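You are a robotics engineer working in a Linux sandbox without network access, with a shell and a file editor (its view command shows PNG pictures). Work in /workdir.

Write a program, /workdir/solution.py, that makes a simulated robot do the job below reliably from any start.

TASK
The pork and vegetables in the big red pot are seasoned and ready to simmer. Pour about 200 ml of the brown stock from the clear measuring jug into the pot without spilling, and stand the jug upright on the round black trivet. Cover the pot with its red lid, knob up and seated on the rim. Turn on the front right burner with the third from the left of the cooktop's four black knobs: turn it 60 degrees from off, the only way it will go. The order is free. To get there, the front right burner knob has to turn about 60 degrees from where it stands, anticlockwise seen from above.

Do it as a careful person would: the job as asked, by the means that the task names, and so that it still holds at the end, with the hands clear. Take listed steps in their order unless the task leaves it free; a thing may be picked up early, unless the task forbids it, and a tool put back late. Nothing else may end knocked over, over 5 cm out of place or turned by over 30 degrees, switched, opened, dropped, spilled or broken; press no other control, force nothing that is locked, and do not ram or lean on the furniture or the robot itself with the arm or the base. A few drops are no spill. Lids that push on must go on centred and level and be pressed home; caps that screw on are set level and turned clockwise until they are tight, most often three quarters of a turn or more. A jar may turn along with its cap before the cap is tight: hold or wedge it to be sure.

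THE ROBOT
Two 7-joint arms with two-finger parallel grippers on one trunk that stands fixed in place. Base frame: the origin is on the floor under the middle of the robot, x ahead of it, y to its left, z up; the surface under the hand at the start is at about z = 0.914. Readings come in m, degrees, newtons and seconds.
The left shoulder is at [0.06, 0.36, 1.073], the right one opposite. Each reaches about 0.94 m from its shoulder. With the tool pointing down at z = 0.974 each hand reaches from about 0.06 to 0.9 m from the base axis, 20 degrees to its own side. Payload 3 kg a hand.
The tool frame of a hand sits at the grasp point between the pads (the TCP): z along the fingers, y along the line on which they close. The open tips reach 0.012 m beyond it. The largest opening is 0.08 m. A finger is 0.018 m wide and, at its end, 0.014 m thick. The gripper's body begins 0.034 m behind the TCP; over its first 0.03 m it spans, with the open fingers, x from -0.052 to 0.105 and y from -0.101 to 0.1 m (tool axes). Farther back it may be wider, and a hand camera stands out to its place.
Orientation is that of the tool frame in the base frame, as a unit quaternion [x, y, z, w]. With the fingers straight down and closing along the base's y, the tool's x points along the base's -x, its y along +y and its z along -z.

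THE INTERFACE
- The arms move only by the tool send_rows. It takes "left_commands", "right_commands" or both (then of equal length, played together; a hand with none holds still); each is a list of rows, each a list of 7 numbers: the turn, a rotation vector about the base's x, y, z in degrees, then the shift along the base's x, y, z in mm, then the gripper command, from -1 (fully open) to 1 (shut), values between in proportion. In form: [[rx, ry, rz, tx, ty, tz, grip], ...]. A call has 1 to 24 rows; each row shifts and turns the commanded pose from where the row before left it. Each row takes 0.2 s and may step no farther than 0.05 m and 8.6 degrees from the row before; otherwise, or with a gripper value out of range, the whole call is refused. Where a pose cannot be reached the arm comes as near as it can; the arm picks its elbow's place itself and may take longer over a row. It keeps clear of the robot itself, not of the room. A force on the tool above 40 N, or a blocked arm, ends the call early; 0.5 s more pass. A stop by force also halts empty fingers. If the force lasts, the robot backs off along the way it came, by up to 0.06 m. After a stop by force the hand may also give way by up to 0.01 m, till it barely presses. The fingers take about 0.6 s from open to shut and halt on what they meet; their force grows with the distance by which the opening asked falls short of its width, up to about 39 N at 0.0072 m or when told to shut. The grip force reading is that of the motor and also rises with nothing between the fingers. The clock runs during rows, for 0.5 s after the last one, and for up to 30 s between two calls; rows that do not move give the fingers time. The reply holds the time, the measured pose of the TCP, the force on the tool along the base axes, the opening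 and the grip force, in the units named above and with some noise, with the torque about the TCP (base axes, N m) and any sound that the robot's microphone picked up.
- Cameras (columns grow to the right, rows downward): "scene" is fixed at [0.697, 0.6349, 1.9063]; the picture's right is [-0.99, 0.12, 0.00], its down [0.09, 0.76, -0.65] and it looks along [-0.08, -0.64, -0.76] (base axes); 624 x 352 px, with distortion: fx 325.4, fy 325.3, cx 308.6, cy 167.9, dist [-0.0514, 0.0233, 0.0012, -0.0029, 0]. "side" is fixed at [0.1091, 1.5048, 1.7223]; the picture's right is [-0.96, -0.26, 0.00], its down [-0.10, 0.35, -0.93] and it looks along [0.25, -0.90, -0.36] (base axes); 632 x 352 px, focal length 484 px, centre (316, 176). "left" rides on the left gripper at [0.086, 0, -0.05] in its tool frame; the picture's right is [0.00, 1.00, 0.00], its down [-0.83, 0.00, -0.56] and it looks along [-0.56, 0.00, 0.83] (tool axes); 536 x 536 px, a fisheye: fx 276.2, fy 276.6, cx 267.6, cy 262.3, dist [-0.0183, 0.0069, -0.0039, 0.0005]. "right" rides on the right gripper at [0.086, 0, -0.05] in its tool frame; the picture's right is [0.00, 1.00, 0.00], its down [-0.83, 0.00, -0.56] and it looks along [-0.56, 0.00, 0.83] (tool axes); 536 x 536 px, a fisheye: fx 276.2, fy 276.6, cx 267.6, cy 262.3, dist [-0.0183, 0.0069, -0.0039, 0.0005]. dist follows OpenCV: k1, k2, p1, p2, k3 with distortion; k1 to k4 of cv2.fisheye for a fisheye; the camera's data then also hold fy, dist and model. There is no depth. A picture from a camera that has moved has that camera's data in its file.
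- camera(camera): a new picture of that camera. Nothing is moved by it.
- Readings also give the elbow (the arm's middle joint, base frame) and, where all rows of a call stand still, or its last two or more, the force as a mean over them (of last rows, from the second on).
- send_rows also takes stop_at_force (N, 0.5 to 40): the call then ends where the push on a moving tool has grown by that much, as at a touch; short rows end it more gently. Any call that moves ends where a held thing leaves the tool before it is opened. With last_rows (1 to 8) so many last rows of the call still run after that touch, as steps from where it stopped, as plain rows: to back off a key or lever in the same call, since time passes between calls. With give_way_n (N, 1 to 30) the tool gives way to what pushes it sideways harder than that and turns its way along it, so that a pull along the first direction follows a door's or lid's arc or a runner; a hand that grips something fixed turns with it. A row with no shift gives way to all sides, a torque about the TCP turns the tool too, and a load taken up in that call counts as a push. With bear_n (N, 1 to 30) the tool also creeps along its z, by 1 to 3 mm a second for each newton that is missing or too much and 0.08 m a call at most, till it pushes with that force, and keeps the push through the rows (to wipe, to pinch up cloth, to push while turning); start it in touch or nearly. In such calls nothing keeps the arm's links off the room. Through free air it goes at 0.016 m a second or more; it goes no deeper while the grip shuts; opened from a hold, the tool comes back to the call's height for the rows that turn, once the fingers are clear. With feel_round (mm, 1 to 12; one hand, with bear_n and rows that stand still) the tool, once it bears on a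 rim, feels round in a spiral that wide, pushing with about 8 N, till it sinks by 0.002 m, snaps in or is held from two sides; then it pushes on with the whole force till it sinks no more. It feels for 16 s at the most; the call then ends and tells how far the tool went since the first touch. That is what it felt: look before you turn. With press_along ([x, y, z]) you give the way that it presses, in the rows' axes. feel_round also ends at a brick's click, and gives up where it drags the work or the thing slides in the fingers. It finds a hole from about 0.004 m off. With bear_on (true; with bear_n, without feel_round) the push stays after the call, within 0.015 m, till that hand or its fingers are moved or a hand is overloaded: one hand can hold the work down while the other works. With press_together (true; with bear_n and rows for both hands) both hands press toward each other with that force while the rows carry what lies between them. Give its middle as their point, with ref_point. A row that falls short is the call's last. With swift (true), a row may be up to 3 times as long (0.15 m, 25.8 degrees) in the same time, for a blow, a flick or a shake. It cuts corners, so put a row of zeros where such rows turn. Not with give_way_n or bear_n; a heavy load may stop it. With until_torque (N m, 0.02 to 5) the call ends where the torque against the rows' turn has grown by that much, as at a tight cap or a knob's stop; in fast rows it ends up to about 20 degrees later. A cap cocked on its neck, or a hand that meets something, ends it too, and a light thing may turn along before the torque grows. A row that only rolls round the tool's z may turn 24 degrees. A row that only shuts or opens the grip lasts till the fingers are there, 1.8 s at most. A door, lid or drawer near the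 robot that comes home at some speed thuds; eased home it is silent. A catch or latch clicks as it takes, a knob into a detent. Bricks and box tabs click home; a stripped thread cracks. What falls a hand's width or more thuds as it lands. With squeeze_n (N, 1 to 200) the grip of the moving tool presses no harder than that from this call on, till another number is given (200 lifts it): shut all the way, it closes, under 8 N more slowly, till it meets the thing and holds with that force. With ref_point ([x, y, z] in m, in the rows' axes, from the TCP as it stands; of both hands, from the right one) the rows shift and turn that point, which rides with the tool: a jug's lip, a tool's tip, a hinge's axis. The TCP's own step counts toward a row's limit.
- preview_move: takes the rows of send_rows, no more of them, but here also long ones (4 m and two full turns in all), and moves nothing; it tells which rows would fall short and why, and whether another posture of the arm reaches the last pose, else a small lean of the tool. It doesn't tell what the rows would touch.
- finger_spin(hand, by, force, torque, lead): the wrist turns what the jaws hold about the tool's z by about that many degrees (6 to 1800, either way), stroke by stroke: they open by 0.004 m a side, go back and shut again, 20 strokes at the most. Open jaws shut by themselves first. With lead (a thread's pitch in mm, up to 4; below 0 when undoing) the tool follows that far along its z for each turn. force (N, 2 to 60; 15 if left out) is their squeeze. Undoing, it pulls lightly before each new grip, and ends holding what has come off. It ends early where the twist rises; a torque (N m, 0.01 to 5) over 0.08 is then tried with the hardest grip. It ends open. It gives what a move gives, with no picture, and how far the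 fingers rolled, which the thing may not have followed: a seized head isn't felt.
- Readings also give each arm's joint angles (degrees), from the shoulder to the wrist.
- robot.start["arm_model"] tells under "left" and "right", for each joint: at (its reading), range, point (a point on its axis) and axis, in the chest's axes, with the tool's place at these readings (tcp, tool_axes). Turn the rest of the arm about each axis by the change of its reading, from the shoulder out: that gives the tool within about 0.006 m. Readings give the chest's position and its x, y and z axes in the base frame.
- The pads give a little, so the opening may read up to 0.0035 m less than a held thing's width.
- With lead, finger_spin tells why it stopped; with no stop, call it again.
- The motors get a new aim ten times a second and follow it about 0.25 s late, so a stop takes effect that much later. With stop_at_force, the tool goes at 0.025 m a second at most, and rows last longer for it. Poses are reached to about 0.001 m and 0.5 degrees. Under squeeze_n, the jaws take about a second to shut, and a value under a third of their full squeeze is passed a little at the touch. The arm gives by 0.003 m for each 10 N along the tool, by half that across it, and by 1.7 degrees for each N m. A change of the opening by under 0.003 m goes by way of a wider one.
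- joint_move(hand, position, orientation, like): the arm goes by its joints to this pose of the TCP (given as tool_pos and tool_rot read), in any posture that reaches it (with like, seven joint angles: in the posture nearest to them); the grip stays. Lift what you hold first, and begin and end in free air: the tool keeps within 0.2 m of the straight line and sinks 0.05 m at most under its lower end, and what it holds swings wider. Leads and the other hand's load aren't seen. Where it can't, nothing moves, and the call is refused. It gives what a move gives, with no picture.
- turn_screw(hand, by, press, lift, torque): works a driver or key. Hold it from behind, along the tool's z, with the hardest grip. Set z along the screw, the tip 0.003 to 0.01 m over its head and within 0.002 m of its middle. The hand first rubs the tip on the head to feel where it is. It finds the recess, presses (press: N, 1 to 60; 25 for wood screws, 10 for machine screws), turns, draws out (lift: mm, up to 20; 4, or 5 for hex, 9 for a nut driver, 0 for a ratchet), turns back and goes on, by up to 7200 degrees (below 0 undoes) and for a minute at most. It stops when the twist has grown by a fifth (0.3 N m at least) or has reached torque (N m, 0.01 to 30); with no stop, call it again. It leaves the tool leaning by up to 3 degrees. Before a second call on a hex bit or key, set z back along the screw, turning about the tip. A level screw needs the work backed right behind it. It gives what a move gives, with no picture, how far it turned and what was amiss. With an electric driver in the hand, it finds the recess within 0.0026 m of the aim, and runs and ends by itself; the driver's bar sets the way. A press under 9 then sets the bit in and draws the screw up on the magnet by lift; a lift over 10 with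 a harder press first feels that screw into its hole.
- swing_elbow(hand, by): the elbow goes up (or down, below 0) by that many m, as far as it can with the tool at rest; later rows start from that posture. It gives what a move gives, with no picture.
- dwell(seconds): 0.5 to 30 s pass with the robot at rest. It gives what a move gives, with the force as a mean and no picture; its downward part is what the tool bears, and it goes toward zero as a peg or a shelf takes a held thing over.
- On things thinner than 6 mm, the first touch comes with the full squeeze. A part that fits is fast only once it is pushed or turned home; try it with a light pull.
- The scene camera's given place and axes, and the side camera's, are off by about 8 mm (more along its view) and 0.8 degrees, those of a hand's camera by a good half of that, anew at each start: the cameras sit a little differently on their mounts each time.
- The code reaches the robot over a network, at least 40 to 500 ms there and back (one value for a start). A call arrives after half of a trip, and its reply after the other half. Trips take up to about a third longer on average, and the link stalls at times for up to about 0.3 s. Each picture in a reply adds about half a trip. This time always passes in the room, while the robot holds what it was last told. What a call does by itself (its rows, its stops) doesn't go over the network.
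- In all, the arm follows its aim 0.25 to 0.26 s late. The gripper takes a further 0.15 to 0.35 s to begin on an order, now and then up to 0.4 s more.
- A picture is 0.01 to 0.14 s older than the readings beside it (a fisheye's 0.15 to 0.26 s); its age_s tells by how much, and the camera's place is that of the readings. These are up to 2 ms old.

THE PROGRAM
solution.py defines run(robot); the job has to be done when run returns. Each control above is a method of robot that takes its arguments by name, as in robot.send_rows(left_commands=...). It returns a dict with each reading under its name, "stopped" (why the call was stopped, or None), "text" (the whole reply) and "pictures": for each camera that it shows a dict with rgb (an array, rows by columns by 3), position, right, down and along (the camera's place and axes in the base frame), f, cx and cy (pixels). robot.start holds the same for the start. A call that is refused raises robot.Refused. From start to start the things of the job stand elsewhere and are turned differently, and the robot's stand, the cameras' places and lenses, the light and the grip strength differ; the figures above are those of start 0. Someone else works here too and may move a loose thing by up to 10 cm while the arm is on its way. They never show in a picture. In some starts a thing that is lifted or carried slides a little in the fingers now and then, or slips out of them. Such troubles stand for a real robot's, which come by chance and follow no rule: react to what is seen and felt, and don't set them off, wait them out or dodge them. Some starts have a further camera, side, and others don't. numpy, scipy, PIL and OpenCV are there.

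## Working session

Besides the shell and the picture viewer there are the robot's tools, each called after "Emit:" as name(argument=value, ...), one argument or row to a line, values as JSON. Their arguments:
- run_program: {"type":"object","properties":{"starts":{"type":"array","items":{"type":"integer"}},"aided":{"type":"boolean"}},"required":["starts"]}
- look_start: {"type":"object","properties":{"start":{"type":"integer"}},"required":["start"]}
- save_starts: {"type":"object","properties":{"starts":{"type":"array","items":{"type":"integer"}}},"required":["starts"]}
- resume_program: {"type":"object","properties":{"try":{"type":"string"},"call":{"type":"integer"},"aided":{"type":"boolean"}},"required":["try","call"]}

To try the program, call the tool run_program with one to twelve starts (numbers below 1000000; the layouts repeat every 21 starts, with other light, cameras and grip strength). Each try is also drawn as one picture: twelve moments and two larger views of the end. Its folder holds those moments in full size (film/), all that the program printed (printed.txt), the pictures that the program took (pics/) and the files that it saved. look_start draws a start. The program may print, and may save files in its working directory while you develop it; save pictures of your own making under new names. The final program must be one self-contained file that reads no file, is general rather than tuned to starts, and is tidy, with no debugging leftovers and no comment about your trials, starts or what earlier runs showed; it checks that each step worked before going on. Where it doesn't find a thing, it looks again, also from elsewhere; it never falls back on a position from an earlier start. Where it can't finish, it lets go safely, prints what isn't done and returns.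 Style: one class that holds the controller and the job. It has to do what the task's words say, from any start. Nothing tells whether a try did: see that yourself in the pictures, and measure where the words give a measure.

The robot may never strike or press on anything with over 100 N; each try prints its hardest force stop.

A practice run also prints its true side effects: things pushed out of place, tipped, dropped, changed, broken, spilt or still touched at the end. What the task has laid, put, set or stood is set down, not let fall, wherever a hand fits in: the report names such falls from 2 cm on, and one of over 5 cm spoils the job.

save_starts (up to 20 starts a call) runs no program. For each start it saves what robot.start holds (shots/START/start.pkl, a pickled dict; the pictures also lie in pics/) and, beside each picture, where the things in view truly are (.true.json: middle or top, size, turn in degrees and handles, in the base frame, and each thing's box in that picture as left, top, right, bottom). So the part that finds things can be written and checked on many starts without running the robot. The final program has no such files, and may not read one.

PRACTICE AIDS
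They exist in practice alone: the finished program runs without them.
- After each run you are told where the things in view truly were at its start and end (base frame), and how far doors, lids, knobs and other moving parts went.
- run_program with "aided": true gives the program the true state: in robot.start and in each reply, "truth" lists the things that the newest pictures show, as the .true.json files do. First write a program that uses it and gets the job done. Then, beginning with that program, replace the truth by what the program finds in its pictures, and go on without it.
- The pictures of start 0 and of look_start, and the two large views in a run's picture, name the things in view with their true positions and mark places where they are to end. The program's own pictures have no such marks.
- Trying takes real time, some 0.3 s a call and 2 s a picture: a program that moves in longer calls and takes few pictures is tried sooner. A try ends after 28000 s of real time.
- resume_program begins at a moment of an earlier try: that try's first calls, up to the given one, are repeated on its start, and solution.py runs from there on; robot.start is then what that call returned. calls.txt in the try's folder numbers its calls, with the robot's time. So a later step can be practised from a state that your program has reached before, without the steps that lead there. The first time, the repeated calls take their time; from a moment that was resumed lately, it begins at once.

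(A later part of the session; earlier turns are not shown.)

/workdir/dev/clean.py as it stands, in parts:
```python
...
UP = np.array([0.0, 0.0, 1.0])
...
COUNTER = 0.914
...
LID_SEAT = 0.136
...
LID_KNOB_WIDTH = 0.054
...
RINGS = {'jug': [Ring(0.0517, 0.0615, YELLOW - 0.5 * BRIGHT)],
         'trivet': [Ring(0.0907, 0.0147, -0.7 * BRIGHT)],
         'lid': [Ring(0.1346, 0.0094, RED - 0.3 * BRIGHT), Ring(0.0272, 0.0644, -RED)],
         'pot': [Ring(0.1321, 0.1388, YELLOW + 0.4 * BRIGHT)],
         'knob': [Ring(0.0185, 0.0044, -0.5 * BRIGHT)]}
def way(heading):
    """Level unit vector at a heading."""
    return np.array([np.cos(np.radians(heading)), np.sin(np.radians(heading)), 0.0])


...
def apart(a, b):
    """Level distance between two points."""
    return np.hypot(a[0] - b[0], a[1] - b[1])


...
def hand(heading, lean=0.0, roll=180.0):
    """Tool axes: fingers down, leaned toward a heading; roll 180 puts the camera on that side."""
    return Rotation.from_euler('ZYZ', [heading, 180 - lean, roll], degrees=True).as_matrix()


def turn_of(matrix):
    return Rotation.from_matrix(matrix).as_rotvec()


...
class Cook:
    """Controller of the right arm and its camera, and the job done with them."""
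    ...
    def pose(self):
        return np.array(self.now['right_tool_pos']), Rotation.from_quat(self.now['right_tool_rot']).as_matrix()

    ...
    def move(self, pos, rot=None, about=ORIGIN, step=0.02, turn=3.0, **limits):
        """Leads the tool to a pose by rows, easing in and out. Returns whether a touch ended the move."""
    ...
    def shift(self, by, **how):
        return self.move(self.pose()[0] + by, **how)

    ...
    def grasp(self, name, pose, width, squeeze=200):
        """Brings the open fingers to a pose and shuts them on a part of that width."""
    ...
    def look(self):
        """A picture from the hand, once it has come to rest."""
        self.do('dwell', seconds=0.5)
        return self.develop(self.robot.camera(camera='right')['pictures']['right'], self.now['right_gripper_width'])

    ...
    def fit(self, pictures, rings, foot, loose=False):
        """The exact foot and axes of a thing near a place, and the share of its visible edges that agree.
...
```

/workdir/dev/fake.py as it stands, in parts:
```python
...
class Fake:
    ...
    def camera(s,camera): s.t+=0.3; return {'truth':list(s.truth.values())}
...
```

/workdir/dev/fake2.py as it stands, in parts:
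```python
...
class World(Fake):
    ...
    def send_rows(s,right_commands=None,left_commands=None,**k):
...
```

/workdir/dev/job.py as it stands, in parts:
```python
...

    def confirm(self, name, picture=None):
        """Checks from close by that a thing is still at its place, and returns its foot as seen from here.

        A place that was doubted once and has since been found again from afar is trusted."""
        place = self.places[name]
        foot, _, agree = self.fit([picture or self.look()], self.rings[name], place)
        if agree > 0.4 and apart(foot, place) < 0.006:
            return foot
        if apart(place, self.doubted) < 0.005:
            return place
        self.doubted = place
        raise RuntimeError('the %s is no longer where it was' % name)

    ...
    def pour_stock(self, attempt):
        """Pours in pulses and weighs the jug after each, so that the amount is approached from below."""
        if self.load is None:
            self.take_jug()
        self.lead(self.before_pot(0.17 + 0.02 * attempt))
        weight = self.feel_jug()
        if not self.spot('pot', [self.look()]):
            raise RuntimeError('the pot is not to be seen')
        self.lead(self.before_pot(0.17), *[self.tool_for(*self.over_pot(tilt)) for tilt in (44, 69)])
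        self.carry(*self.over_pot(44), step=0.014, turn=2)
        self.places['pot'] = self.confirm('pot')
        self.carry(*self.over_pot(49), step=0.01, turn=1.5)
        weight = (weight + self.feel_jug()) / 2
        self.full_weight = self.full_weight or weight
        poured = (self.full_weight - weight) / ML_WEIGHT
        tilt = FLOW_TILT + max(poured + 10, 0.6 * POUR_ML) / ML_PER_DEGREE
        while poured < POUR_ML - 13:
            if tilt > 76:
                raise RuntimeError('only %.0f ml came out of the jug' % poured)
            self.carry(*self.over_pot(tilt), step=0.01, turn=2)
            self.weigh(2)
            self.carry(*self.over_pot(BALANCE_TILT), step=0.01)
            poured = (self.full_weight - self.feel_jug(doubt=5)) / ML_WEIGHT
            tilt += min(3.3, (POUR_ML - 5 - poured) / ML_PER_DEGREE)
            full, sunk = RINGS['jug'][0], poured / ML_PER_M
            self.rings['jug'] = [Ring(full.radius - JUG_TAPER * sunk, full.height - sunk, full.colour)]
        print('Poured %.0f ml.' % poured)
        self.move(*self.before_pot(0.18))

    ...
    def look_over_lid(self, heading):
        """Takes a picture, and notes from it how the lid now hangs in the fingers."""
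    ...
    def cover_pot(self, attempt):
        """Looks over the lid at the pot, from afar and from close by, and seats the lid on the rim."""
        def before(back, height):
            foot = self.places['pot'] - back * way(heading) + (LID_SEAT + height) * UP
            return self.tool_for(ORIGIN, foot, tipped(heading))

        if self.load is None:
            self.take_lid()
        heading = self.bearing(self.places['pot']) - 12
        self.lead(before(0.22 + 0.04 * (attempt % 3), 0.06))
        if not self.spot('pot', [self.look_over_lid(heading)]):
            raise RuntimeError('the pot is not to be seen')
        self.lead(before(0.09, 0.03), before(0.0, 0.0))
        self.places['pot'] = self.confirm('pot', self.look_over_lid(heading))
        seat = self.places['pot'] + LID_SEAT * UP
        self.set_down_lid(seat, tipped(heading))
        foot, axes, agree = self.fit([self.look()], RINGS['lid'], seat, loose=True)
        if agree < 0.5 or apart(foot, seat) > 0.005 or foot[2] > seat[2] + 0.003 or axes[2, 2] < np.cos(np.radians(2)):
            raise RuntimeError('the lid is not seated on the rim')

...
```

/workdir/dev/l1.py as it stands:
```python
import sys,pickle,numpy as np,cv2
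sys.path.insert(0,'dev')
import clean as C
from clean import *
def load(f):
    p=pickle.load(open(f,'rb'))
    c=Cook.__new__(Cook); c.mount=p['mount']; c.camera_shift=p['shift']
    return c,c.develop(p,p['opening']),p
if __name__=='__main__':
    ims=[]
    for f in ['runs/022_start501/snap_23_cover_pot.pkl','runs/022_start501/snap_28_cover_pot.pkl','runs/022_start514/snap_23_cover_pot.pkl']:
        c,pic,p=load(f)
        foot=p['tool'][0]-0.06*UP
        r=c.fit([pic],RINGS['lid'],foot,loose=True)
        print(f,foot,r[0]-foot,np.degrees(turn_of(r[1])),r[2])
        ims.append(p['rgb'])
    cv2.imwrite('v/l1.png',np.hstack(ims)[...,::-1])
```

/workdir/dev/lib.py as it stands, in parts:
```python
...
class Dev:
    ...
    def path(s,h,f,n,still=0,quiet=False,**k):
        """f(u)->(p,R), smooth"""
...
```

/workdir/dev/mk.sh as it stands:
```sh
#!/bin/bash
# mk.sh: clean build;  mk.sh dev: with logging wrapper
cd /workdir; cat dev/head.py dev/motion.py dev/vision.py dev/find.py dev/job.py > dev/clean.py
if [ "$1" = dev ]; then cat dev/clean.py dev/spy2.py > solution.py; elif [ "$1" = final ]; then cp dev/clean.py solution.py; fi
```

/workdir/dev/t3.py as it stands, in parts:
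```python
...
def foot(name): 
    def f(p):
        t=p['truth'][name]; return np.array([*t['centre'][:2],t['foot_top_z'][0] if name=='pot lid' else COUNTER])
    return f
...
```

```bash
cd /workdir; for s in 528 532; do echo == $s; awk '/>> cover_pot/{f=1} /turn_on/{f=0} f' runs/024_start$s/log.txt | grep -E "fit|set_down|stopped|Trouble" | sed -E 's/ q \[.*//' | cut -c1-140; done
```

```text
== 528
Trouble made: believed place of the lid shifted by [0.013 0.034 0.   ]
   == fit confirm [0.5156, -0.4689, 0.914] tilt [0. 0.] agree 0.07
Trouble: the lid is no longer where it was.
   == fit confirm [0.5071, -0.504, 0.914] tilt [0. 0.] agree 0.95
   == fit look_over_lid [0.653, -0.368, 1.1099] tilt [ 0.2 -0.6] agree 0.95
   == fit look_over_lid [0.653, -0.368, 1.1099] tilt [ 0.2 -0.6] agree 0.95
   == fit look_over_lid [0.6511, -0.3685, 1.1073] tilt [-0.   1.8] agree 0.74
   == fit look_over_lid [0.8147, -0.4283, 1.0811] tilt [3.5 1.1] agree 0.79
   == fit look_over_lid [0.8147, -0.4283, 1.0811] tilt [3.5 1.1] agree 0.78
   == fit look_over_lid [0.8108, -0.4211, 1.0777] tilt [-0.8  2. ] agree 0.69
   == fit confirm [0.9002, -0.4501, 0.914] tilt [ 0. -0.] agree 0.68
>> set_down_lid []
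#230 329.7  622+33 send 0.8970 -0.4400 1.1124 F [-1.6, -0.8, -9.5] M [0.28, -0.07, -0.1] mF  g 30.0 w 0.0539
   == fit cover_pot [0.8978, -0.4436, 1.0503] tilt [-0.7  0.9] agree 0.88
Trouble: the lid is not seated on the rim.
   == fit confirm [0.8985, -0.4425, 1.05] tilt [-0.  0.] agree 0.68
   == fit look_over_lid [0.6133, -0.3552, 1.1148] tilt [ 2. -0.] agree 0.98
   == fit look_over_lid [0.6144, -0.3563, 1.1113] tilt [ 1.  -0.5] agree 0.79
   == fit look_over_lid [0.6143, -0.3576, 1.1082] tilt [0.1 0.2] agree 0.64
   == fit look_over_lid [0.815, -0.4209, 1.0788] tilt [-1. -1.] agree 0.91
   == fit look_over_lid [0.815, -0.4209, 1.0788] tilt [-1. -1.] agree 0.91
   == fit look_over_lid [0.8124, -0.4206, 1.0778] tilt [-0.6  1.6] agree 0.66
   == fit confirm [0.9004, -0.4502, 0.914] tilt [ 0. -0.] agree 0.68
>> set_down_lid []
#259 373.0  792+28 send 0.9033 -0.4526 1.1049 F [-0.4, 1.6, -10.4] M [-0.07, -0.09, 0.16] mF  g 29.8 w 0.0535
   == fit cover_pot [0.9019, -0.4521, 1.0501] tilt [0.1 0.2] agree 0.92
== 532
Trouble made: believed place of the lid shifted by [0.028 0.067 0.   ]
   == fit confirm [0.5182, -0.3042, 0.914] tilt [0. 0.] agree 0.00
Trouble: the lid is no longer where it was.
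   == fit confirm [0.4901, -0.3714, 0.914] tilt [0. 0.] agree 0.92
   == fit look_over_lid [0.6001, -0.3304, 1.1052] tilt [ 3.  -0.6] agree 0.95
   == fit look_over_lid [0.6001, -0.3304, 1.1052] tilt [ 3.  -0.6] agree 0.95
   == fit look_over_lid [0.6012, -0.3316, 1.1013] tilt [ 1.9 -1. ] agree 0.78
   == fit look_over_lid [0.7652, -0.3841, 1.0788] tilt [4.2 1.7] agree 0.79
   == fit look_over_lid [0.7648, -0.3836, 1.0788] tilt [4.  1.5] agree 0.77
   == fit look_over_lid [0.765, -0.3836, 1.0788] tilt [3.9 1.5] agree 0.77
   == fit confirm [0.8503, -0.4001, 0.914] tilt [ 0. -0.] agree 0.70
>> set_down_lid []
#257 472.1  734+30 send 0.8453 -0.3884 1.1167 F [-1.0, -1.2, -10.5] M [0.28, -0.07, 0.08] mF  g 30.1 w 0.0538
   == fit cover_pot [0.8465, -0.3924, 1.0513] tilt [-1.   0.8] agree 0.87
Trouble: the lid is not seated on the rim.
   == fit confirm [0.8473, -0.391, 1.05] tilt [-0.  0.] agree 0.65
   == fit look_over_lid [0.5601, -0.3202, 1.1127] tilt [ 1.9 -0.9] agree 0.98
   == fit look_over_lid [0.5608, -0.3214, 1.1093] tilt [ 0.9 -1.1] agree 0.76
   == fit look_over_lid [0.561, -0.3224, 1.1068] tilt [ 0.1 -0.8] agree 0.67
   == fit look_over_lid [0.765, -0.3847, 1.0818] tilt [4.2 1.4] agree 0.76
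   == fit look_over_lid [0.7648, -0.3841, 1.0817] tilt [4.  1.2] agree 0.81
   == fit look_over_lid [0.7627, -0.3841, 1.0785] tilt [3.4 3.1] agree 0.53
   == fit confirm [0.8502, -0.3998, 0.914] tilt [ 0. -0.] agree 0.68
>> set_down_lid []
#287 525.7  915+41 send 0.8475 -0.3885 1.1103 F [-0.2, 0.1, -12.5] M [0.31, -0.12, 0.01] mF  g 29.9 w 0.054
   == fit cover_pot [0.8471, -0.3931, 1.0504] tilt [-0.8  1.1] agree 0.88
Trouble: the lid is not seated on the rim.
   == fit confirm [0.8479, -0.3917, 1.05] tilt [-0.  0.] agree 0.67
   == fit look_over_lid [0.637, -0.3396, 1.1124] tilt [2.3 0.2] agree 0.81
   == fit look_over_lid [0.6377, -0.34, 1.1109] tilt [ 2.  -0.2] agree 0.70
   == fit look_over_lid [0.6382, -0.3416, 1.1068] tilt [0.8 0.1] agree 0.60
   == fit look_over_lid [0.7629, -0.3826, 1.0798] tilt [2.8 0.8] agree 0.80
   == fit look_over_lid [0.7629, -0.3833, 1.0798] tilt [3.1 0.9] agree 0.77
   == fit look_over_lid [0.763, -0.3834, 1.0734] tilt [3.2 2.2] agree 0.60
   == fit confirm [0.8503, -0.4002, 0.914] tilt [ 0. -0.] agree 0.67
>> set_down_lid []
#318 581.6 1090+34 send 0.8485 -0.3909 1.1100 F [0.7, -0.3, -12.1] M [0.23, -0.03, -0.05] mF  g 30.2 w 0.0541
   == fit cover_pot [0.8517, -0.3949, 1.0431] tilt [0.7 1.5] agree 0.87
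Trouble: the lid is not seated on the rim.
   == fit confirm [0.8496, -0.3935, 1.05] tilt [0. 0.] agree 0.67
   == fit look_over_lid [0.5993, -0.3318, 1.1137] tilt [ 1.8 -0.6] agree 0.90
   == fit look_over_lid [0.6005, -0.3329, 1.1103] tilt [ 0.9 -1.2] agree 0.75
   == fit look_over_lid [0.6004, -0.3342, 1.1069] tilt [-0.1 -0.6] agree 0.65
   == fit look_over_lid [0.7638, -0.3837, 1.081] tilt [3.9 1.4] agree 0.80
   == fit look_over_lid [0.7617, -0.3733, 1.0807] tilt [-1.3  0.1] agree 0.87
   == fit look_over_lid [0.7606, -0.3735, 1.0758] tilt [-1.5  1.9] agree 0.54
   == fit confirm [0.8503, -0.4002, 0.914] tilt [ 0. -0.] agree 0.68
>> set_down_lid []
#350 641.9 1308+40 send 0.8511 -0.4023 1.1065 F [-1.9, 3.1, -12.9] M [-0.25, -0.07, -0.06] mF  g 30.0 w 0.0537
   == fit cover_pot [0.8512, -0.4028, 1.0523] tilt [-0.9 -0.4] agree 0.91
```

```bash
cd /workdir; awk '/>> raise_jug/{f=1} f' runs/024_start529/log.txt | head -24 | cut -c1-250; grep -B6 ">> raise_jug" runs/024_start529/log.txt | cut -c1-200; echo; grep -B4 -A12 ">> raise_jug" runs/017_start430/log.txt | cut -c1-220 | head -24
```

```text
>> raise_jug []
#98 136.9  189+5 send 0.5159 -0.0641 1.0930 F [-1.7, 0.9, 2.2] M [0.16, 0.17, 0.03] mF  g 21.2 w 0.022 q [  9  -6  36 131 -66  58 -65] elb -0.309   
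#99 138.2  193+3 send 0.5227 -0.0660 1.1139 F [0.3, -0.3, -6.1] M [0.09, 0.15, 0.0] mF  g 21.2 w 0.022 q [  9  -8  35 129 -61  58 -70] elb -0.309   
#100 139.4  197+2 join 0.5229 -0.0660 1.1138 F [0.2, -0.4, -6.6] M [0.08, 0.15, -0.02] mF  g 21.0 w 0.022 q [  1  -8  43 129 -60  57 -71] elb -0.306   
#101 141.8  198+36 send 0.5332 -0.0719 1.2765 F [0.2, -0.6, 0.1] M [-0.02, -0.02, -0.02] mF  g 16.9 w 0.0002 q [  4 -15  36 113 -43  66 -96] elb -0.313   
   TEXT ['heard: thud']
Trouble: the jug slipped out.
>> recover []
#102 142.9  234+57 dwel 0.5331 -0.0719 1.2763 F [0.2, 0.0, 0.4] M [-0.06, 0.04, 0.04] mF [-0.08, 0.2, 0.14] g 16.4 w 0.0002 q [  4 -15  36 113 -43  66 -96] elb -0.313   
#103 144.7  291+85 send 0.5331 -0.0719 1.2763 F [0.0, 0.7, -0.1] M [0.02, 0.0, -0.01] mF [0.26, 0.0, -0.31] g 0.1 w 0.0278 q [  4 -15  36 113 -43  66 -95] elb -0.313   
   TEXT ['heard: thud, thud']
#104 146.2  375+60 send 0.5022 -0.0555 1.3035 F [1.0, 0.3, -0.6] M [-0.04, -0.02, 0.0] mF  g 0.1 w 0.0278 q [  6 -17  38 111 -41  70 -97] elb -0.313   
>> pour_stock [3]
>> study_jug []
>> seek ['jug']
#105 147.4  435+30 send 0.5021 -0.0553 1.3043 F [-0.2, 0.1, -0.7] M [0.0, 0.02, 0.0] mF [-0.17, -0.06, 0.03] g 0.1 w 0.0798 q [  6 -17  38 111 -41  71 -97] elb -0.312   
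#106 148.9  465+23 join 0.4635 -0.0467 1.1658 F [-1.2, -0.8, 1.5] M [0.01, -0.02, -0.04] mF  g 0.1 w 0.0798 q [  15  -18   26  126  -13   58 -116] elb -0.331   
#107 150.0  488+3 dwel 0.4637 -0.0467 1.1656 F [-1.0, -0.4, 0.2] M [0.0, -0.01, 0.02] mF [0.27, -0.05, 0.15] g 0.1 w 0.0798 q [  15  -17   26  126  -13   59 -116] elb -0.331   
    snap_26_view
   == candidates [] [[0.081, [0.4025, -0.0308, 0.914]], [0.024, [0.6363, -0.0366, 0.914]], [0.0, [0.3916, -0.1754, 0.914]]] 
#109 154.2  516+7 join 0.5378 -0.2203 1.2858 F [-0.8, 0.4, 0.5] M [0.0, -0.02, 0.01] mF  g 0.0 w 0.0798 q [ -6  -2  20  88   4 104  15] elb -0.337   
#110 155.3  523+23 dwel 0.5375 -0.2202 1.2862 F [-0.1, 0.2, 0.2] M [0.01, -0.01, 0.02] mF [0.2, 0.02, 0.07] g 0.1 w 0.0798 q [ -6  -2  20  88   4 104  15] elb -0.337   
    snap_27_sweep
#112 157.9  558+4 join 0.4912 -0.0238 1.2798 F [0.3, 0.2, 0.6] M [-0.04, 0.0, -0.04] mF  g 0.1 w 0.0798 q [  7  -1  30  89   0  92 -52] elb -0.311   
>> confirm ['jug']
#94 129.0  182+1 dwel 0.4038 0.0026 1.0406 F [-0.1, 0.0, -0.6] M [-0.03, -0.02, 0.01] mF [0.28, -0.03, -0.12] g 0.0 w 0.0802 q [ 26  17  48 131 -87 108 -36] elb -0.241   
    snap_25_confirm
   == fit confirm [0.5122, -0.0606, 0.914] tilt [-0. -0.] agree 0.62
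#96 131.7  185+2 send 0.4390 -0.0186 1.0415 F [0.5, -0.1, 0.5] M [0.0, 0.01, 0.02] mF  g 0.1 w 0.0802 q [ 23  15  46 132 -90 103 -36] elb -0.252   
#97 133.5  187+2 send 0.4386 -0.0183 1.0417 F [-0.4, 1.2, 0.9] M [0.02, 0.05, 0.01] mF [-0.5, -0.18, 0.77] g 20.7 w 0.022 q [ 23  15  46 132 -90 103 -36] elb -0.250   
>> raise_jug []

    snap_15_confirm
   == fit confirm [0.5257, 0.0309, 0.914] tilt [0. 0.] agree 0.56
#58  88.9  200+5 send 0.4498 0.0664 1.0403 F [0.6, 0.0, -0.7] M [-0.03, 0.01, -0.01] mF  g 0.1 w 0.0801 q [ 33  24  39 120 -96 104 -41] elb -0.213   
#59  90.7  205+5 send 0.4499 0.0660 1.0398 F [0.6, 0.3, 0.2] M [0.01, -0.02, -0.03] mF [0.02, -0.22, -0.01] g 32.1 w 0.0221 q [ 33  24  39 120 -96 105 -41] elb -0.215   
>> raise_jug []
#60  94.1  210+11 send 0.5350 0.0278 1.0937 F [1.0, -0.2, -6.2] M [0.05, 0.15, -0.02] mF  g 31.9 w 0.0221 q [ 14   9  40 116 -71  67 -65] elb -0.283   
#61  95.3  221+4 send 0.5378 0.0244 1.1141 F [-0.5, 0.3, -6.1] M [0.04, 0.19, 0.01] mF  g 32.1 w 0.0221 q [ 13   6  39 115 -67  66 -69] elb -0.285   
#62  96.5  225+3 join 0.5379 0.0242 1.1136 F [-0.4, 0.2, -6.3] M [0.05, 0.13, 0.0] mF  g 32.0 w 0.0221 q [  4   8  49 115 -68  67 -69] elb -0.291   
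#63  99.2  228+77 send 0.5507 0.0203 1.2776 F [0.0, -0.5, 0.0] M [0.02, 0.02, 0.0] mF  g 25.6 w 0.0002 q [  3   1  48  99 -53  73 -91] elb -0.297  stopped in row 9 (right hand): the held thing left the tool; the commande
   TEXT ['heard: thud']
Trouble: the jug slipped out.
>> recover []
#64 100.3  306+39 dwel 0.5507 0.0203 1.2775 F [0.2, 0.7, -0.5] M [0.01, -0.01, 0.04] mF [-0.32, -0.14, -0.18] g 25.5 w 0.0002 q [  3   1  48  99 -53  73 -91] elb -0.297   
#65 101.5  345+17 send 0.5507 0.0203 1.2775 F [0.0, -0.5, 0.0] M [0.01, -0.02, 0.01] mF [0.03, 0.07, -0.23] g 0.1 w 0.0279 q [  3   1  48  99 -53  73 -91] elb -0.297   
#66 103.0  363+20 send 0.5178 0.0362 1.3074 F [-1.2, -0.2, -0.2] M [0.03, 0.01, -0.01] mF  g 0.1 w 0.0279 q [  5   0  49  96 -52  78 -92] elb -0.293   
>> pour_stock [1]
>> study_jug []
```

View /workdir/runs/024_start529/film.png

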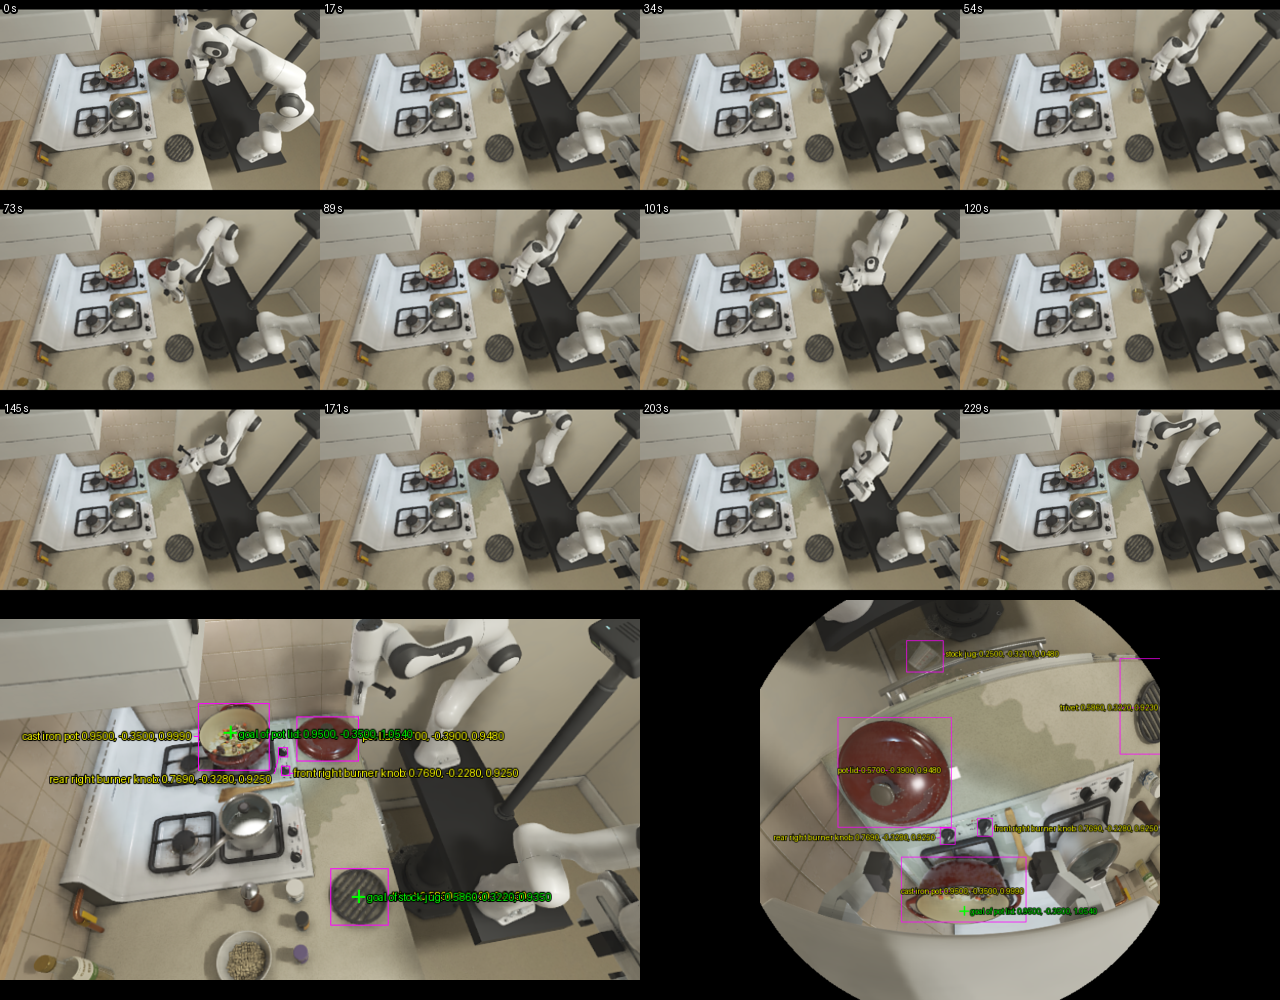

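```bash
cd /workdir; grep -h -A1 ">> raise_jug" runs/0{14,15,17,22,24}_*/log.txt | grep send | sed -E 's/.* F (\[[^]]*\]).* M (\[[^]]*\]).* g ([0-9.]+) .*/\3 \1 \2/' | sort -n | head -40; cat > dev/x9.py <<'E'


def run(robot):
    for i in range(16):
        r = robot.send_rows(right_commands=[[0, 0, 0, 0.2, -0.1, 3, 1]] * 4 + [[0, 0, 0, 0, 0, 0, 1]] * 2)
        p = robot.camera(camera='right')
        t = [(t['centre'], t.get('tilt')) for t in p.get('truth', []) if t['name'] == 'stock jug']
        print(i, r['clock'], r['right_tool_pos'], r['right_wrist_force'], r['right_moment'], r['right_gripper_width'], r['right_grasp_force'], r['stopped'], t)
        cv2.imwrite('lift_%02d.png' % i, p['pictures']['right']['rgb'][..., ::-1])
        if r['stopped'] or r['right_gripper_width'] < 0.01:
            break
E
cat dev/clean.py dev/x9.py > solution.py
```

```text
21.2 [-1.7, 0.9, 2.2] [0.16, 0.17, 0.03]
22.8 [-0.8, 0.8, -3.5] [0.14, 0.13, 0.0]
24.3 [-2.5, 1.6, 2.2] [0.13, 0.17, -0.02]
24.6 [-2.0, 0.5, -2.4] [0.04, 0.19, -0.01]
24.8 [-0.3, -0.4, -6.4] [0.12, 0.1, -0.01]
24.8 [-0.7, -0.2, -2.3] [0.12, 0.23, 0.02]
24.8 [-1.3, 1.2, 0.5] [0.09, 0.18, -0.04]
24.9 [0.2, -0.1, -5.9] [0.09, 0.14, -0.02]
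25.0 [-1.4, 1.0, 2.0] [0.14, 0.11, 0.0]
25.0 [0.1, 0.0, -5.9] [-0.07, 0.16, 0.0]
28.2 [1.2, -1.0, -5.9] [0.11, 0.16, -0.01]
28.8 [-0.5, 1.8, -3.4] [0.17, 0.21, -0.02]
29.2 [0.4, -0.1, -5.5] [-0.08, 0.14, -0.03]
29.4 [-0.2, -0.1, -4.0] [0.13, 0.0, 0.04]
29.8 [0.8, 0.8, -5.3] [-0.09, 0.2, 0.01]
29.9 [-0.1, 1.9, -2.5] [0.24, 0.13, -0.04]
29.9 [-0.4, 0.3, -5.7] [0.16, 0.11, -0.02]
30.1 [0.1, -0.3, -6.3] [0.02, 0.2, 0.02]
30.7 [-0.5, -0.1, -5.4] [-0.1, 0.17, -0.01]
30.9 [0.1, 2.0, -0.1] [0.21, 0.05, 0.03]
31.2 [-2.5, 1.9, 0.9] [0.15, 0.2, 0.0]
31.3 [0.5, 0.0, -5.7] [-0.09, 0.14, -0.02]
31.9 [1.0, -0.2, -6.2] [0.05, 0.15, -0.02]
32.0 [-1.9, 1.8, 2.5] [0.23, 0.21, -0.01]
32.1 [-2.8, 1.1, 5.1] [0.07, 0.23, -0.05]
32.4 [-1.0, 1.6, 0.1] [0.25, 0.12, 0.0]
32.8 [-1.5, 2.0, 0.7] [0.18, 0.17, 0.04]
33.3 [-0.7, -0.3, -6.7] [-0.03, 0.17, 0.0]
34.4 [0.0, 0.1, -5.1] [0.1, 0.16, -0.03]
34.9 [-3.1, 1.2, 6.3] [-0.03, 0.36, -0.06]
35.3 [0.7, -0.4, -6.0] [0.05, 0.17, 0.0]
36.7 [-2.1, 1.1, 0.7] [0.22, 0.27, -0.02]
38.0 [0.3, 0.2, -6.3] [0.16, 0.08, 0.0]
38.1 [-0.9, 0.2, -2.7] [0.21, 0.14, 0.01]
39.2 [-1.0, 1.6, 1.6] [0.24, 0.09, 0.03]
39.3 [-2.4, 1.4, 0.8] [0.25, 0.24, 0.01]
39.6 [-0.6, -0.1, -4.1] [0.02, 0.13, 0.03]
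40.3 [0.3, -0.5, -6.2] [0.12, 0.16, -0.02]
40.6 [-0.5, -0.6, -5.3] [-0.05, 0.21, 0.03]
40.6 [-1.8, 0.5, -3.0] [0.09, 0.22, -0.08]
```

Emit:
resume_program(
  try="024_start529",
  call=100,
  aided=true,
)

```text
start 529: the program ran to its end; ended at 161 s after 22 calls; force stops 0; side effects: stock jug tipped; spilled 443 ml or g; stock jug was dropped, not set down; something was spilt; picture: runs/025_start529/film.png
truly, at the start (base frame, m): stock jug middle [0.525, -0.054, 0.986], turned 32.0 degrees; cast iron pot middle [0.95, -0.35, 0.999], turned -97.0 degrees; trivet middle [0.586, 0.322, 0.923], turned -140.0 degrees; pot lid middle [0.57, -0.39, 0.948], turned 3.0 degrees; red pot rim top [0.95, -0.35, 1.054], turned -90.0 degrees; front right burner knob middle [0.769, -0.228, 0.925], turned to 0.0 degrees (shut 0.0, open 150.0)
truly, at the end (base frame, m): stock jug middle [0.596, 0.014, 0.962], turned 92.0 degrees; cast iron pot middle [0.95, -0.35, 0.999], turned -97.0 degrees; trivet middle [0.586, 0.322, 0.923], turned -140.0 degrees; pot lid middle [0.57, -0.39, 0.948], turned 3.0 degrees; red pot rim top [0.95, -0.35, 1.054], turned -90.0 degrees; front right burner knob middle [0.769, -0.228, 0.925], turned to 0.0 degrees (shut 0.0, open 150.0); front left burner knob middle [0.769, 0.057, 0.925], turned to 0.0 degrees (shut 0.0, open 150.0); saucepan lid middle [0.915, 0.036, 1.059], turned 45.0 degrees
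truly, parts that move: front right burner knob turns from 0 (shut) to 150 (open) degrees: 0 at the start, 0 to 0 on the way, 0 at the end; rear right burner knob turns from 0 (shut) to 150 (open) degrees: 0 at the start, 0 to 0 on the way, 0 at the end; front left burner knob turns from 0 (shut) to 150 (open) degrees: 0 at the start, 0 to 0 on the way, 0 at the end; oven mode dial turns from 0 (shut) to 270 (open) degrees: 0 at the start, 0 to 0 on the way, 0 at the end; rear left burner knob turns from 0 (shut) to 150 (open) degrees: 0 at the start, 0 to 0 on the way, 0 at the end; oven temperature dial turns from 0 (shut) to 260 (open) degrees: 0 at the start, 0 to 0 on the way, 0 at the end
0 141.2 [0.5233, -0.0664, 1.1256] [-0.1, 0.5, -6.5] [0.08, 0.12, -0.02] 0.0222 20.9 None [([0.547, -0.081, 1.04], 34)]
1 143.2 [0.5252, -0.0664, 1.1377] [-1.0, -0.4, -5.8] [0.06, 0.11, 0.0] 0.0222 20.8 None [([0.549, -0.081, 1.052], 34)]
2 145.1 [0.525, -0.067, 1.1491] [-0.6, -0.1, -7.1] [0.1, 0.12, -0.04] 0.0222 20.7 None [([0.549, -0.081, 1.063], 34)]
3 147.1 [0.5262, -0.068, 1.1615] [-1.2, 0.0, -6.1] [0.09, 0.16, 0.01] 0.0222 21.1 None [([0.55, -0.082, 1.076], 34)]
4 149.1 [0.5273, -0.0673, 1.1738] [-0.2, 0.1, -5.6] [0.08, 0.14, -0.04] 0.0222 20.7 None [([0.551, -0.081, 1.088], 34)]
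5 151.1 [0.5281, -0.0685, 1.1854] [0.9, -0.1, -6.0] [0.12, 0.12, 0.01] 0.0222 21.1 None [([0.552, -0.083, 1.1], 34)]
6 153.1 [0.5278, -0.0685, 1.1975] [0.0, -0.4, -6.3] [0.1, 0.14, 0.03] 0.0222 20.5 None [([0.552, -0.083, 1.112], 34)]
7 155.0 [0.5299, -0.0689, 1.2093] [-0.8, -0.1, -6.9] [0.07, 0.16, -0.02] 0.0222 20.6 None [([0.553, -0.083, 1.124], 34)]
8 157.0 [0.5307, -0.0694, 1.2215] [0.0, 0.3, -6.0] [0.1, 0.11, 0.0] 0.0222 21.0 None [([0.554, -0.084, 1.136], 34)]
9 159.0 [0.5307, -0.0691, 1.2328] [-1.0, 0.1, -5.8] [0.12, 0.11, -0.02] 0.0222 21.5 None [([0.554, -0.083, 1.147], 34)]
10 161.0 [0.5313, -0.0696, 1.2456] [-0.6, -0.3, 0.1] [0.01, -0.04, 0.0] 0.0 16.8 None [([0.595, 0.014, 0.962], 86)]
```

```bash
cd /workdir; cat > dev/l5.py <<'E'
import sys,glob
sys.path.insert(0,'dev')
from l1 import *
for d in sorted(glob.glob('runs/01[457]_*')+glob.glob('runs/02[24]_*')):
    fs=sorted(glob.glob(d+'/snap_*.pkl'))
    for i,f in enumerate(fs):
        if f.endswith('cover_pot.pkl'):
            c,pic,p=load(f)
            if p['opening']<0.07: continue
            seat=p['places']['pot']+LID_SEAT*UP
            fits=[c.fit([pic],RINGS['lid'],seat+s*UP,loose=True) for s in (0,0.004)]
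            r=max(fits,key=lambda f:f[2])
            print(d[5:],f[-16:-14],np.round((r[0]-seat)*1000,1),'off %.1f'%(1000*apart(r[0],seat)),'tilt %.2f'%np.degrees(np.arccos(r[1][2,2])),['%.2f'%x[2] for x in fits])
E
python dev/l5.py; for d in runs/024_*; do grep -m1 "fit look_over_lid" $d/log.txt; done
```

```text
014_start206 35 [ 0.6 -0.9  0.4] off 1.1 tilt 0.26 ['0.91', '0.91']
014_start210 25 [ 0.8 -0.5 -0.6] off 0.9 tilt 0.28 ['0.93', '0.93']
014_start214 25 [-1.  -0.7  0. ] off 1.3 tilt 0.20 ['0.92', '0.92']
014_start218 25 [ 0.3  0.  -0.3] off 0.3 tilt 0.30 ['0.92', '0.92']
015_start317 25 [ 1.8 -0.1  0. ] off 1.8 tilt 0.19 ['0.94', '0.94']
015_start318 25 [1.2 0.3 0.2] off 1.2 tilt 0.22 ['0.92', '0.92']
015_start320 25 [ 0.3 -0.4  0.1] off 0.5 tilt 0.22 ['0.92', '0.92']
015_start321 25 [-0.  -1.2  0.1] off 1.2 tilt 0.26 ['0.90', '0.90']
015_start322 25 [ 0.5 -0.8  0.2] off 0.9 tilt 0.17 ['0.90', '0.90']
017_start421 25 [ 0.7  0.8 -0.1] off 1.1 tilt 0.20 ['0.94', '0.93']
017_start429 25 [-0.5  0.5 -0.5] off 0.7 tilt 0.34 ['0.93', '0.93']
017_start432 25 [ 0.6 -0.5 -0.4] off 0.8 tilt 0.20 ['0.92', '0.92']
017_start433 25 [ 0.6 -2.3 -0.4] off 2.4 tilt 0.20 ['0.91', '0.91']
017_start435 20 [ 0.2 -0.3  0.1] off 0.4 tilt 0.20 ['0.89', '0.88']
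022_start501 25 [-5.6  3.2  0.1] off 6.4 tilt 0.98 ['0.88', '0.88']
022_start501 30 [ 1.  -1.2  0.6] off 1.5 tilt 0.19 ['0.94', '0.94']
022_start502 25 [0.1 0.9 0.9] off 0.9 tilt 0.02 ['0.92', '0.92']
022_start503 25 [ 1.  -0.2  0.2] off 1.1 tilt 0.20 ['0.94', '0.94']
022_start505 25 [-0.4 -1.4 -0.1] off 1.4 tilt 0.21 ['0.93', '0.93']
022_start509 25 [-0.5 -0.6 -0.1] off 0.7 tilt 0.19 ['0.90', '0.90']
022_start512 25 [ 0.9 -2.  -0.6] off 2.2 tilt 0.30 ['0.95', '0.95']
022_start514 27 [ 0.3  2.3 -0.1] off 2.3 tilt 0.21 ['0.91', '0.91']
022_start515 25 [0.4 0.3 0. ] off 0.5 tilt 0.31 ['0.94', '0.93']
022_start518 25 [ 1.4 -0.9 -0.2] off 1.7 tilt 0.25 ['0.95', '0.95']
022_start520 25 [ 1.9 -0.5  0.1] off 2.0 tilt 0.18 ['0.94', '0.94']
024_start501 39 [ 1.4 -1.6  0.5] off 2.1 tilt 0.15 ['0.93', '0.93']
024_start514 39 [-0.1 -2.3  0. ] off 2.3 tilt 0.16 ['0.93', '0.93']
024_start527 39 [ 1.1 -2.4  0.3] off 2.7 tilt 0.23 ['0.92', '0.92']
024_start528 39 [-2.5  6.5  0.3] off 7.0 tilt 1.12 ['0.88', '0.81']
024_start528 44 [ 1.5 -1.9  0.1] off 2.4 tilt 0.23 ['0.92', '0.92']
024_start531 39 [-3.6  7.1  4.4] off 8.0 tilt 1.33 ['0.92', '0.92']
024_start531 44 [ 0.8  4.4 -7.8] off 4.5 tilt 0.22 ['0.84', '0.84']
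024_start532 45 [-3.8  7.7  1.3] off 8.6 tilt 1.29 ['0.87', '0.86']
024_start532 50 [-3.   6.6  0.4] off 7.3 tilt 1.38 ['0.88', '0.81']
024_start532 55 [ 1.4  5.3 -6.9] off 5.4 tilt 1.67 ['0.87', '0.84']
024_start532 60 [ 1.  -2.6  2.3] off 2.8 tilt 0.98 ['0.91', '0.91']
024_start533 39 [ 0.7 -1.9  0.1] off 2.0 tilt 0.21 ['0.95', '0.95']
024_start538 39 [-0.2 -2.7 -0.6] off 2.7 tilt 0.23 ['0.92', '0.92']
024_start540 29 [-0.4 -2.4  0.4] off 2.5 tilt 0.23 ['0.91', '0.91']
   == fit look_over_lid [0.6473, -0.3306, 1.1115] tilt [ 3.2 -0.6] agree 0.63
   == fit look_over_lid [0.6501, -0.3344, 1.1101] tilt [ 0.3 -0.3] agree 0.94
   == fit look_over_lid [0.6484, -0.3324, 1.106] tilt [ 2.  -0.4] agree 0.93
   == fit look_over_lid [0.653, -0.368, 1.1099] tilt [ 0.2 -0.6] agree 0.95
   == fit look_over_lid [0.5948, -0.3009, 1.1097] tilt [-0.1 -0.1] agree 0.97
   == fit look_over_lid [0.6001, -0.3304, 1.1052] tilt [ 3.  -0.6] agree 0.95
   == fit look_over_lid [0.6495, -0.3341, 1.1105] tilt [ 0.  -0.5] agree 0.97
   == fit look_over_lid [0.6047, -0.3696, 1.1119] tilt [ 0.2 -0.4] agree 0.94
   == fit look_over_lid [0.6951, -0.2976, 1.1113] tilt [-0.1 -0.4] agree 0.96
```

```bash
cd /workdir; python - <<'E'
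def sub(f,a,b):
    s=open(f).read(); assert s.count(a)==1,(f,a,s.count(a)); open(f,'w').write(s.replace(a,b))
sub('dev/job.py','''    def confirm(self, name, picture=None):''','''    def confirm(self, name):''')
sub('dev/job.py','''self.fit([picture or self.look()], self.rings[name], place)''','''self.fit([self.look()], self.rings[name], place)''')
sub('dev/job.py','''self.confirm('pot', self.look_over_lid(heading))''','''self.confirm('pot')''')
sub('dev/job.py','''        if agree < 0.5 or apart(foot, seat) > 0.005 or foot[2] > seat[2] + 0.003 or axes[2, 2] < np.cos(np.radians(2)):
''','''        tilt = np.degrees(np.linalg.norm(turn_of(axes)))
        if agree < 0.5 or apart(foot, seat) > 0.005 or abs(foot[2] - seat[2]) > 0.003 or tilt > 0.7:
''')
E
dev/mk.sh; grep -A3 -m1 "snap.*look_over_lid" runs/024_start501/log.txt; for s in 527 532; do awk '/>> take_lid/{n++} n==2' runs/024_start$s/log.txt | grep -A12 -m1 "fit confirm" | cut -c1-135; done
```

```text
    snap_37_look_over_lid
   == fit look_over_lid [0.6473, -0.3306, 1.1115] tilt [ 3.2 -0.6] agree 0.63
   == fit look_over_lid [0.6488, -0.3347, 1.0994] tilt [-0.   0.5] agree 0.98
   == fit look_over_lid [0.6488, -0.3347, 1.0994] tilt [-0.   0.5] agree 0.98
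   == fit confirm [0.5229, -0.4542, 0.914] tilt [-0.  0.] agree 0.91
#222 325.5  596+3 send 0.5234 -0.4548 0.9709 F [0.1, -0.2, -0.6] M [0.01, 0.0, 0.0] mF  g 0.0 w 0.0798 q [ -7  -5   7 148 -82  49 -47] 
#223 327.3  599+2 send 0.5233 -0.4548 0.9710 F [0.1, 1.0, 0.7] M [-0.14, 0.45, -0.38] mF [0.11, -0.08, 0.28] g 29.0 w 0.0538 q [ -7  -5
#224 328.8  601+2 send 0.5229 -0.4500 0.9900 F [0.4, -0.2, -17.7] M [-0.04, -0.05, 0.04] mF  g 29.1 w 0.0538 q [ -6  -8   8 148 -79  49
#225 330.2  603+1 dwel 0.5230 -0.4500 0.9903 F [-0.3, 0.1, -16.9] M [-0.04, 0.0, 0.0] mF [-0.28, 0.03, -16.57] g 28.3 w 0.0538 q [ -6  
   == weigh [] [16.57, 0.0367] 
#226 332.8  604+3 send 0.5228 -0.4243 1.1668 F [-0.2, -0.1, -16.6] M [-0.01, 0.01, 0.03] mF  g 29.2 w 0.0536 q [ -1 -25   8 140 -59  61
#227 334.0  607+1 join 0.5229 -0.4243 1.1667 F [0.4, 0.2, -16.4] M [-0.02, 0.03, -0.01] mF  g 29.4 w 0.0539 q [-10 -26  15 141 -56  58 
#228 336.4  608+3 send 0.5854 -0.3785 1.1666 F [0.0, -0.1, -15.7] M [0.01, -0.02, 0.01] mF  g 29.0 w 0.0539 q [ -8 -21  10 139 -63  35 
#229 339.0  611+3 send 0.6490 -0.3346 1.1668 F [0.3, -0.2, -17.1] M [-0.01, 0.0, 0.04] mF  g 28.7 w 0.0539 q [  -6  -11    4  133  -67 
#230 340.1  613+1 dwel 0.6490 -0.3346 1.1671 F [-0.3, -0.3, -16.9] M [-0.01, 0.03, 0.06] mF [-0.24, 0.03, -16.79] g 29.1 w 0.0539 q [  
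    snap_37_look_over_lid
   == fit look_over_lid [0.6484, -0.3324, 1.106] tilt [ 2.  -0.4] agree 0.93
   == fit confirm [0.4901, -0.3714, 0.914] tilt [0. 0.] agree 0.92
#243 444.3  702+3 send 0.4908 -0.3721 0.9704 F [0.2, -0.8, 0.4] M [-0.03, 0.0, 0.01] mF  g 0.0 w 0.0799 q [  3 -12   9 155 -82  49 -46]
#244 446.7  705+2 send 0.4904 -0.3719 0.9702 F [0.0, 1.5, 1.0] M [-0.2, 0.45, -0.45] mF [-0.08, -0.1, 0.23] g 29.2 w 0.0537 q [  3 -12 
#245 448.5  707+2 send 0.4894 -0.3663 0.9911 F [-1.3, -0.5, -17.2] M [-0.03, -0.03, -0.03] mF  g 30.0 w 0.0537 q [  4 -15  10 156 -77  
#246 450.2  709+2 dwel 0.4896 -0.3662 0.9913 F [0.2, 0.1, -17.1] M [-0.01, -0.02, 0.02] mF [-0.11, -0.12, -16.65] g 29.4 w 0.0537 q [  
   == weigh [] [16.65, 0.0194] 
#247 453.1  711+3 send 0.4911 -0.3414 1.1649 F [-0.2, 0.4, -17.0] M [-0.03, 0.01, 0.01] mF  g 30.0 w 0.0536 q [  9 -32   9 146 -56  62 
#248 454.8  714+2 join 0.4912 -0.3411 1.1650 F [0.7, 0.7, -16.9] M [-0.02, 0.03, 0.01] mF  g 29.9 w 0.0536 q [-10 -35  25 147 -48  54 -
#249 458.7  716+4 send 0.5992 -0.3339 1.1668 F [0.8, 0.0, -16.9] M [-0.07, 0.02, 0.06] mF  g 29.8 w 0.0536 q [  -9  -20    7  142  -63 
#250 460.1  720+1 dwel 0.5994 -0.3335 1.1663 F [-0.3, 0.7, -16.4] M [-0.04, 0.04, 0.01] mF [0.01, -0.1, -16.76] g 29.8 w 0.0536 q [  -9
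    snap_43_look_over_lid
   == fit look_over_lid [0.6001, -0.3304, 1.1052] tilt [ 3.  -0.6] agree 0.95
   == fit look_over_lid [0.6001, -0.3304, 1.1052] tilt [ 3.  -0.6] agree 0.95
```

```bash
cd /workdir; python - <<'E'
import pickle,glob
p=pickle.load(open(glob.glob('runs/024_start532/snap_43_*')[0],'rb'))
open('dev/x10.py','w').write('''

def run(robot):
    c = Cook.__new__(Cook)
    c.robot, c.now, c.jaws, c.load = robot, robot.start, -1.0, None
    c.mount, c.camera_shift = np.array(%r), np.array(%r)
    rot = c.pose()[1]
    c.grasp('lid', (np.array([0.4901, -0.3714, COUNTER + 0.060]), rot), LID_KNOB_WIDTH)
    def see():
        p, foot = c.look(), c.pose()[0] - 0.06 * UP
        r = max((c.fit([p], RINGS['lid'], foot - s * UP, loose=True) for s in (0, 0.005, 0.01)), key=lambda f: f[2])
        print(c.pose()[0].round(3), (1000 * (r[0] - foot)).round(1), np.degrees(turn_of(r[1])).round(1), round(r[2], 2))
    c.shift(0.02 * UP + 0.005 * way(90), step=0.006); see()
    c.move(np.array([0.4911, -0.3414, 1.168])); see()
    c.move(np.array([0.5992, -0.3339, 1.170]), hand(-18, 55)); see()
''' % (p['mount'].tolist(),p['shift'].tolist()))
E
cat dev/clean.py dev/x10.py > solution.py; sed -n '240,244p' runs/024_start532/calls.txt
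```

```text
240 438.6 s joint_move
241 440.0 s dwell
242 440.4 s camera
243 444.3 s send_rows
244 446.7 s send_rows
```

Emit:
resume_program(
  try="024_start532",
  call=242,
  aided=true,
)

```text
start 532: the program ran to its end; ended at 461 s after 11 calls; force stops 0; side effects: pot lid is still touched; picture: runs/026_start532/film.png
truly, at the start (base frame, m): stock jug middle [0.416, -0.1, 0.986], turned 68.0 degrees; cast iron pot middle [0.85, -0.4, 0.999], turned -98.0 degrees; trivet middle [0.472, 0.199, 0.923], turned 83.0 degrees; pot lid middle [0.49, -0.371, 0.948], turned -90.0 degrees; red pot rim top [0.85, -0.4, 1.054], turned -90.0 degrees; front right burner knob middle [0.669, -0.278, 0.925], turned to 0.0 degrees (shut 0.0, open 150.0)
truly, at the end (base frame, m): stock jug middle [0.439, 0.191, 1.004], turned -167.0 degrees; cast iron pot middle [0.85, -0.4, 0.999], turned -98.0 degrees; trivet middle [0.472, 0.199, 0.923], turned 83.0 degrees; pot lid middle [0.598, -0.334, 1.138], turned -51.0 degrees; red pot rim top [0.85, -0.4, 1.054], turned -90.0 degrees; front right burner knob middle [0.669, -0.278, 0.925], turned to 0.0 degrees (shut 0.0, open 150.0); rear right burner knob middle [0.669, -0.378, 0.925], turned to 0.0 degrees (shut 0.0, open 150.0); smoked pork chunk middle [0.762, -0.436, 0.965], turned -90.0 degrees; burner grate middle [0.815, -0.38, 0.929], turned -90.0 degrees; carrot slice middle [0.845, -0.404, 0.963], turned -90.0 degrees; wooden spatula middle [0.789, -0.202, 0.923], turned 3.0 degrees; onion sliver middle [0.824, -0.466, 0.964], turned -111.0 degrees; onion sliver middle [0.864, -0.373, 0.962], turned -89.0 degrees; onion piece middle [0.833, -0.452, 0.956], turned -75.0 degrees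; carrot slice middle [0.816, -0.51, 0.981], turned -88.0 degrees; burner head middle [0.815, -0.38, 0.916], turned -90.0 degrees
truly, parts that move: front right burner knob turns from 0 (shut) to 150 (open) degrees: 0 at the start, 0 to 0 on the way, 0 at the end; rear right burner knob turns from 0 (shut) to 150 (open) degrees: 0 at the start, 0 to 0 on the way, 0 at the end; front left burner knob turns from 0 (shut) to 150 (open) degrees: 0 at the start, 0 to 0 on the way, 0 at the end; rear left burner knob turns from 0 (shut) to 150 (open) degrees: 0 at the start, 0 to 0 on the way, 0 at the end; oven mode dial turns from 0 (shut) to 270 (open) degrees: 0 at the start, 0 to 0 on the way, 0 at the end; oven temperature dial turns from 0 (shut) to 260 (open) degrees: 0 at the start, 0 to 0 on the way, 0 at the end; pepper mill crank turns from 0 (shut) to 360 (open) degrees: 0 at the start, 0 to 0 on the way, 0 at the end; top drawer slides from 0 (shut) to 475 (open) mm: 0 at the start, 0 to 0 on the way, 0 at the end
[ 0.49  -0.367  0.994] [ 0.2  0.2 -0.4] [-0.  -0.1  0. ] 0.99
[ 0.492 -0.341  1.166] [-0.4  0.6 -6.1] [-0.1  0.3  0. ] 0.92
[ 0.599 -0.334  1.171] [-0.7 -0.1 -6.8] [0.  0.1 0. ] 0.99
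```

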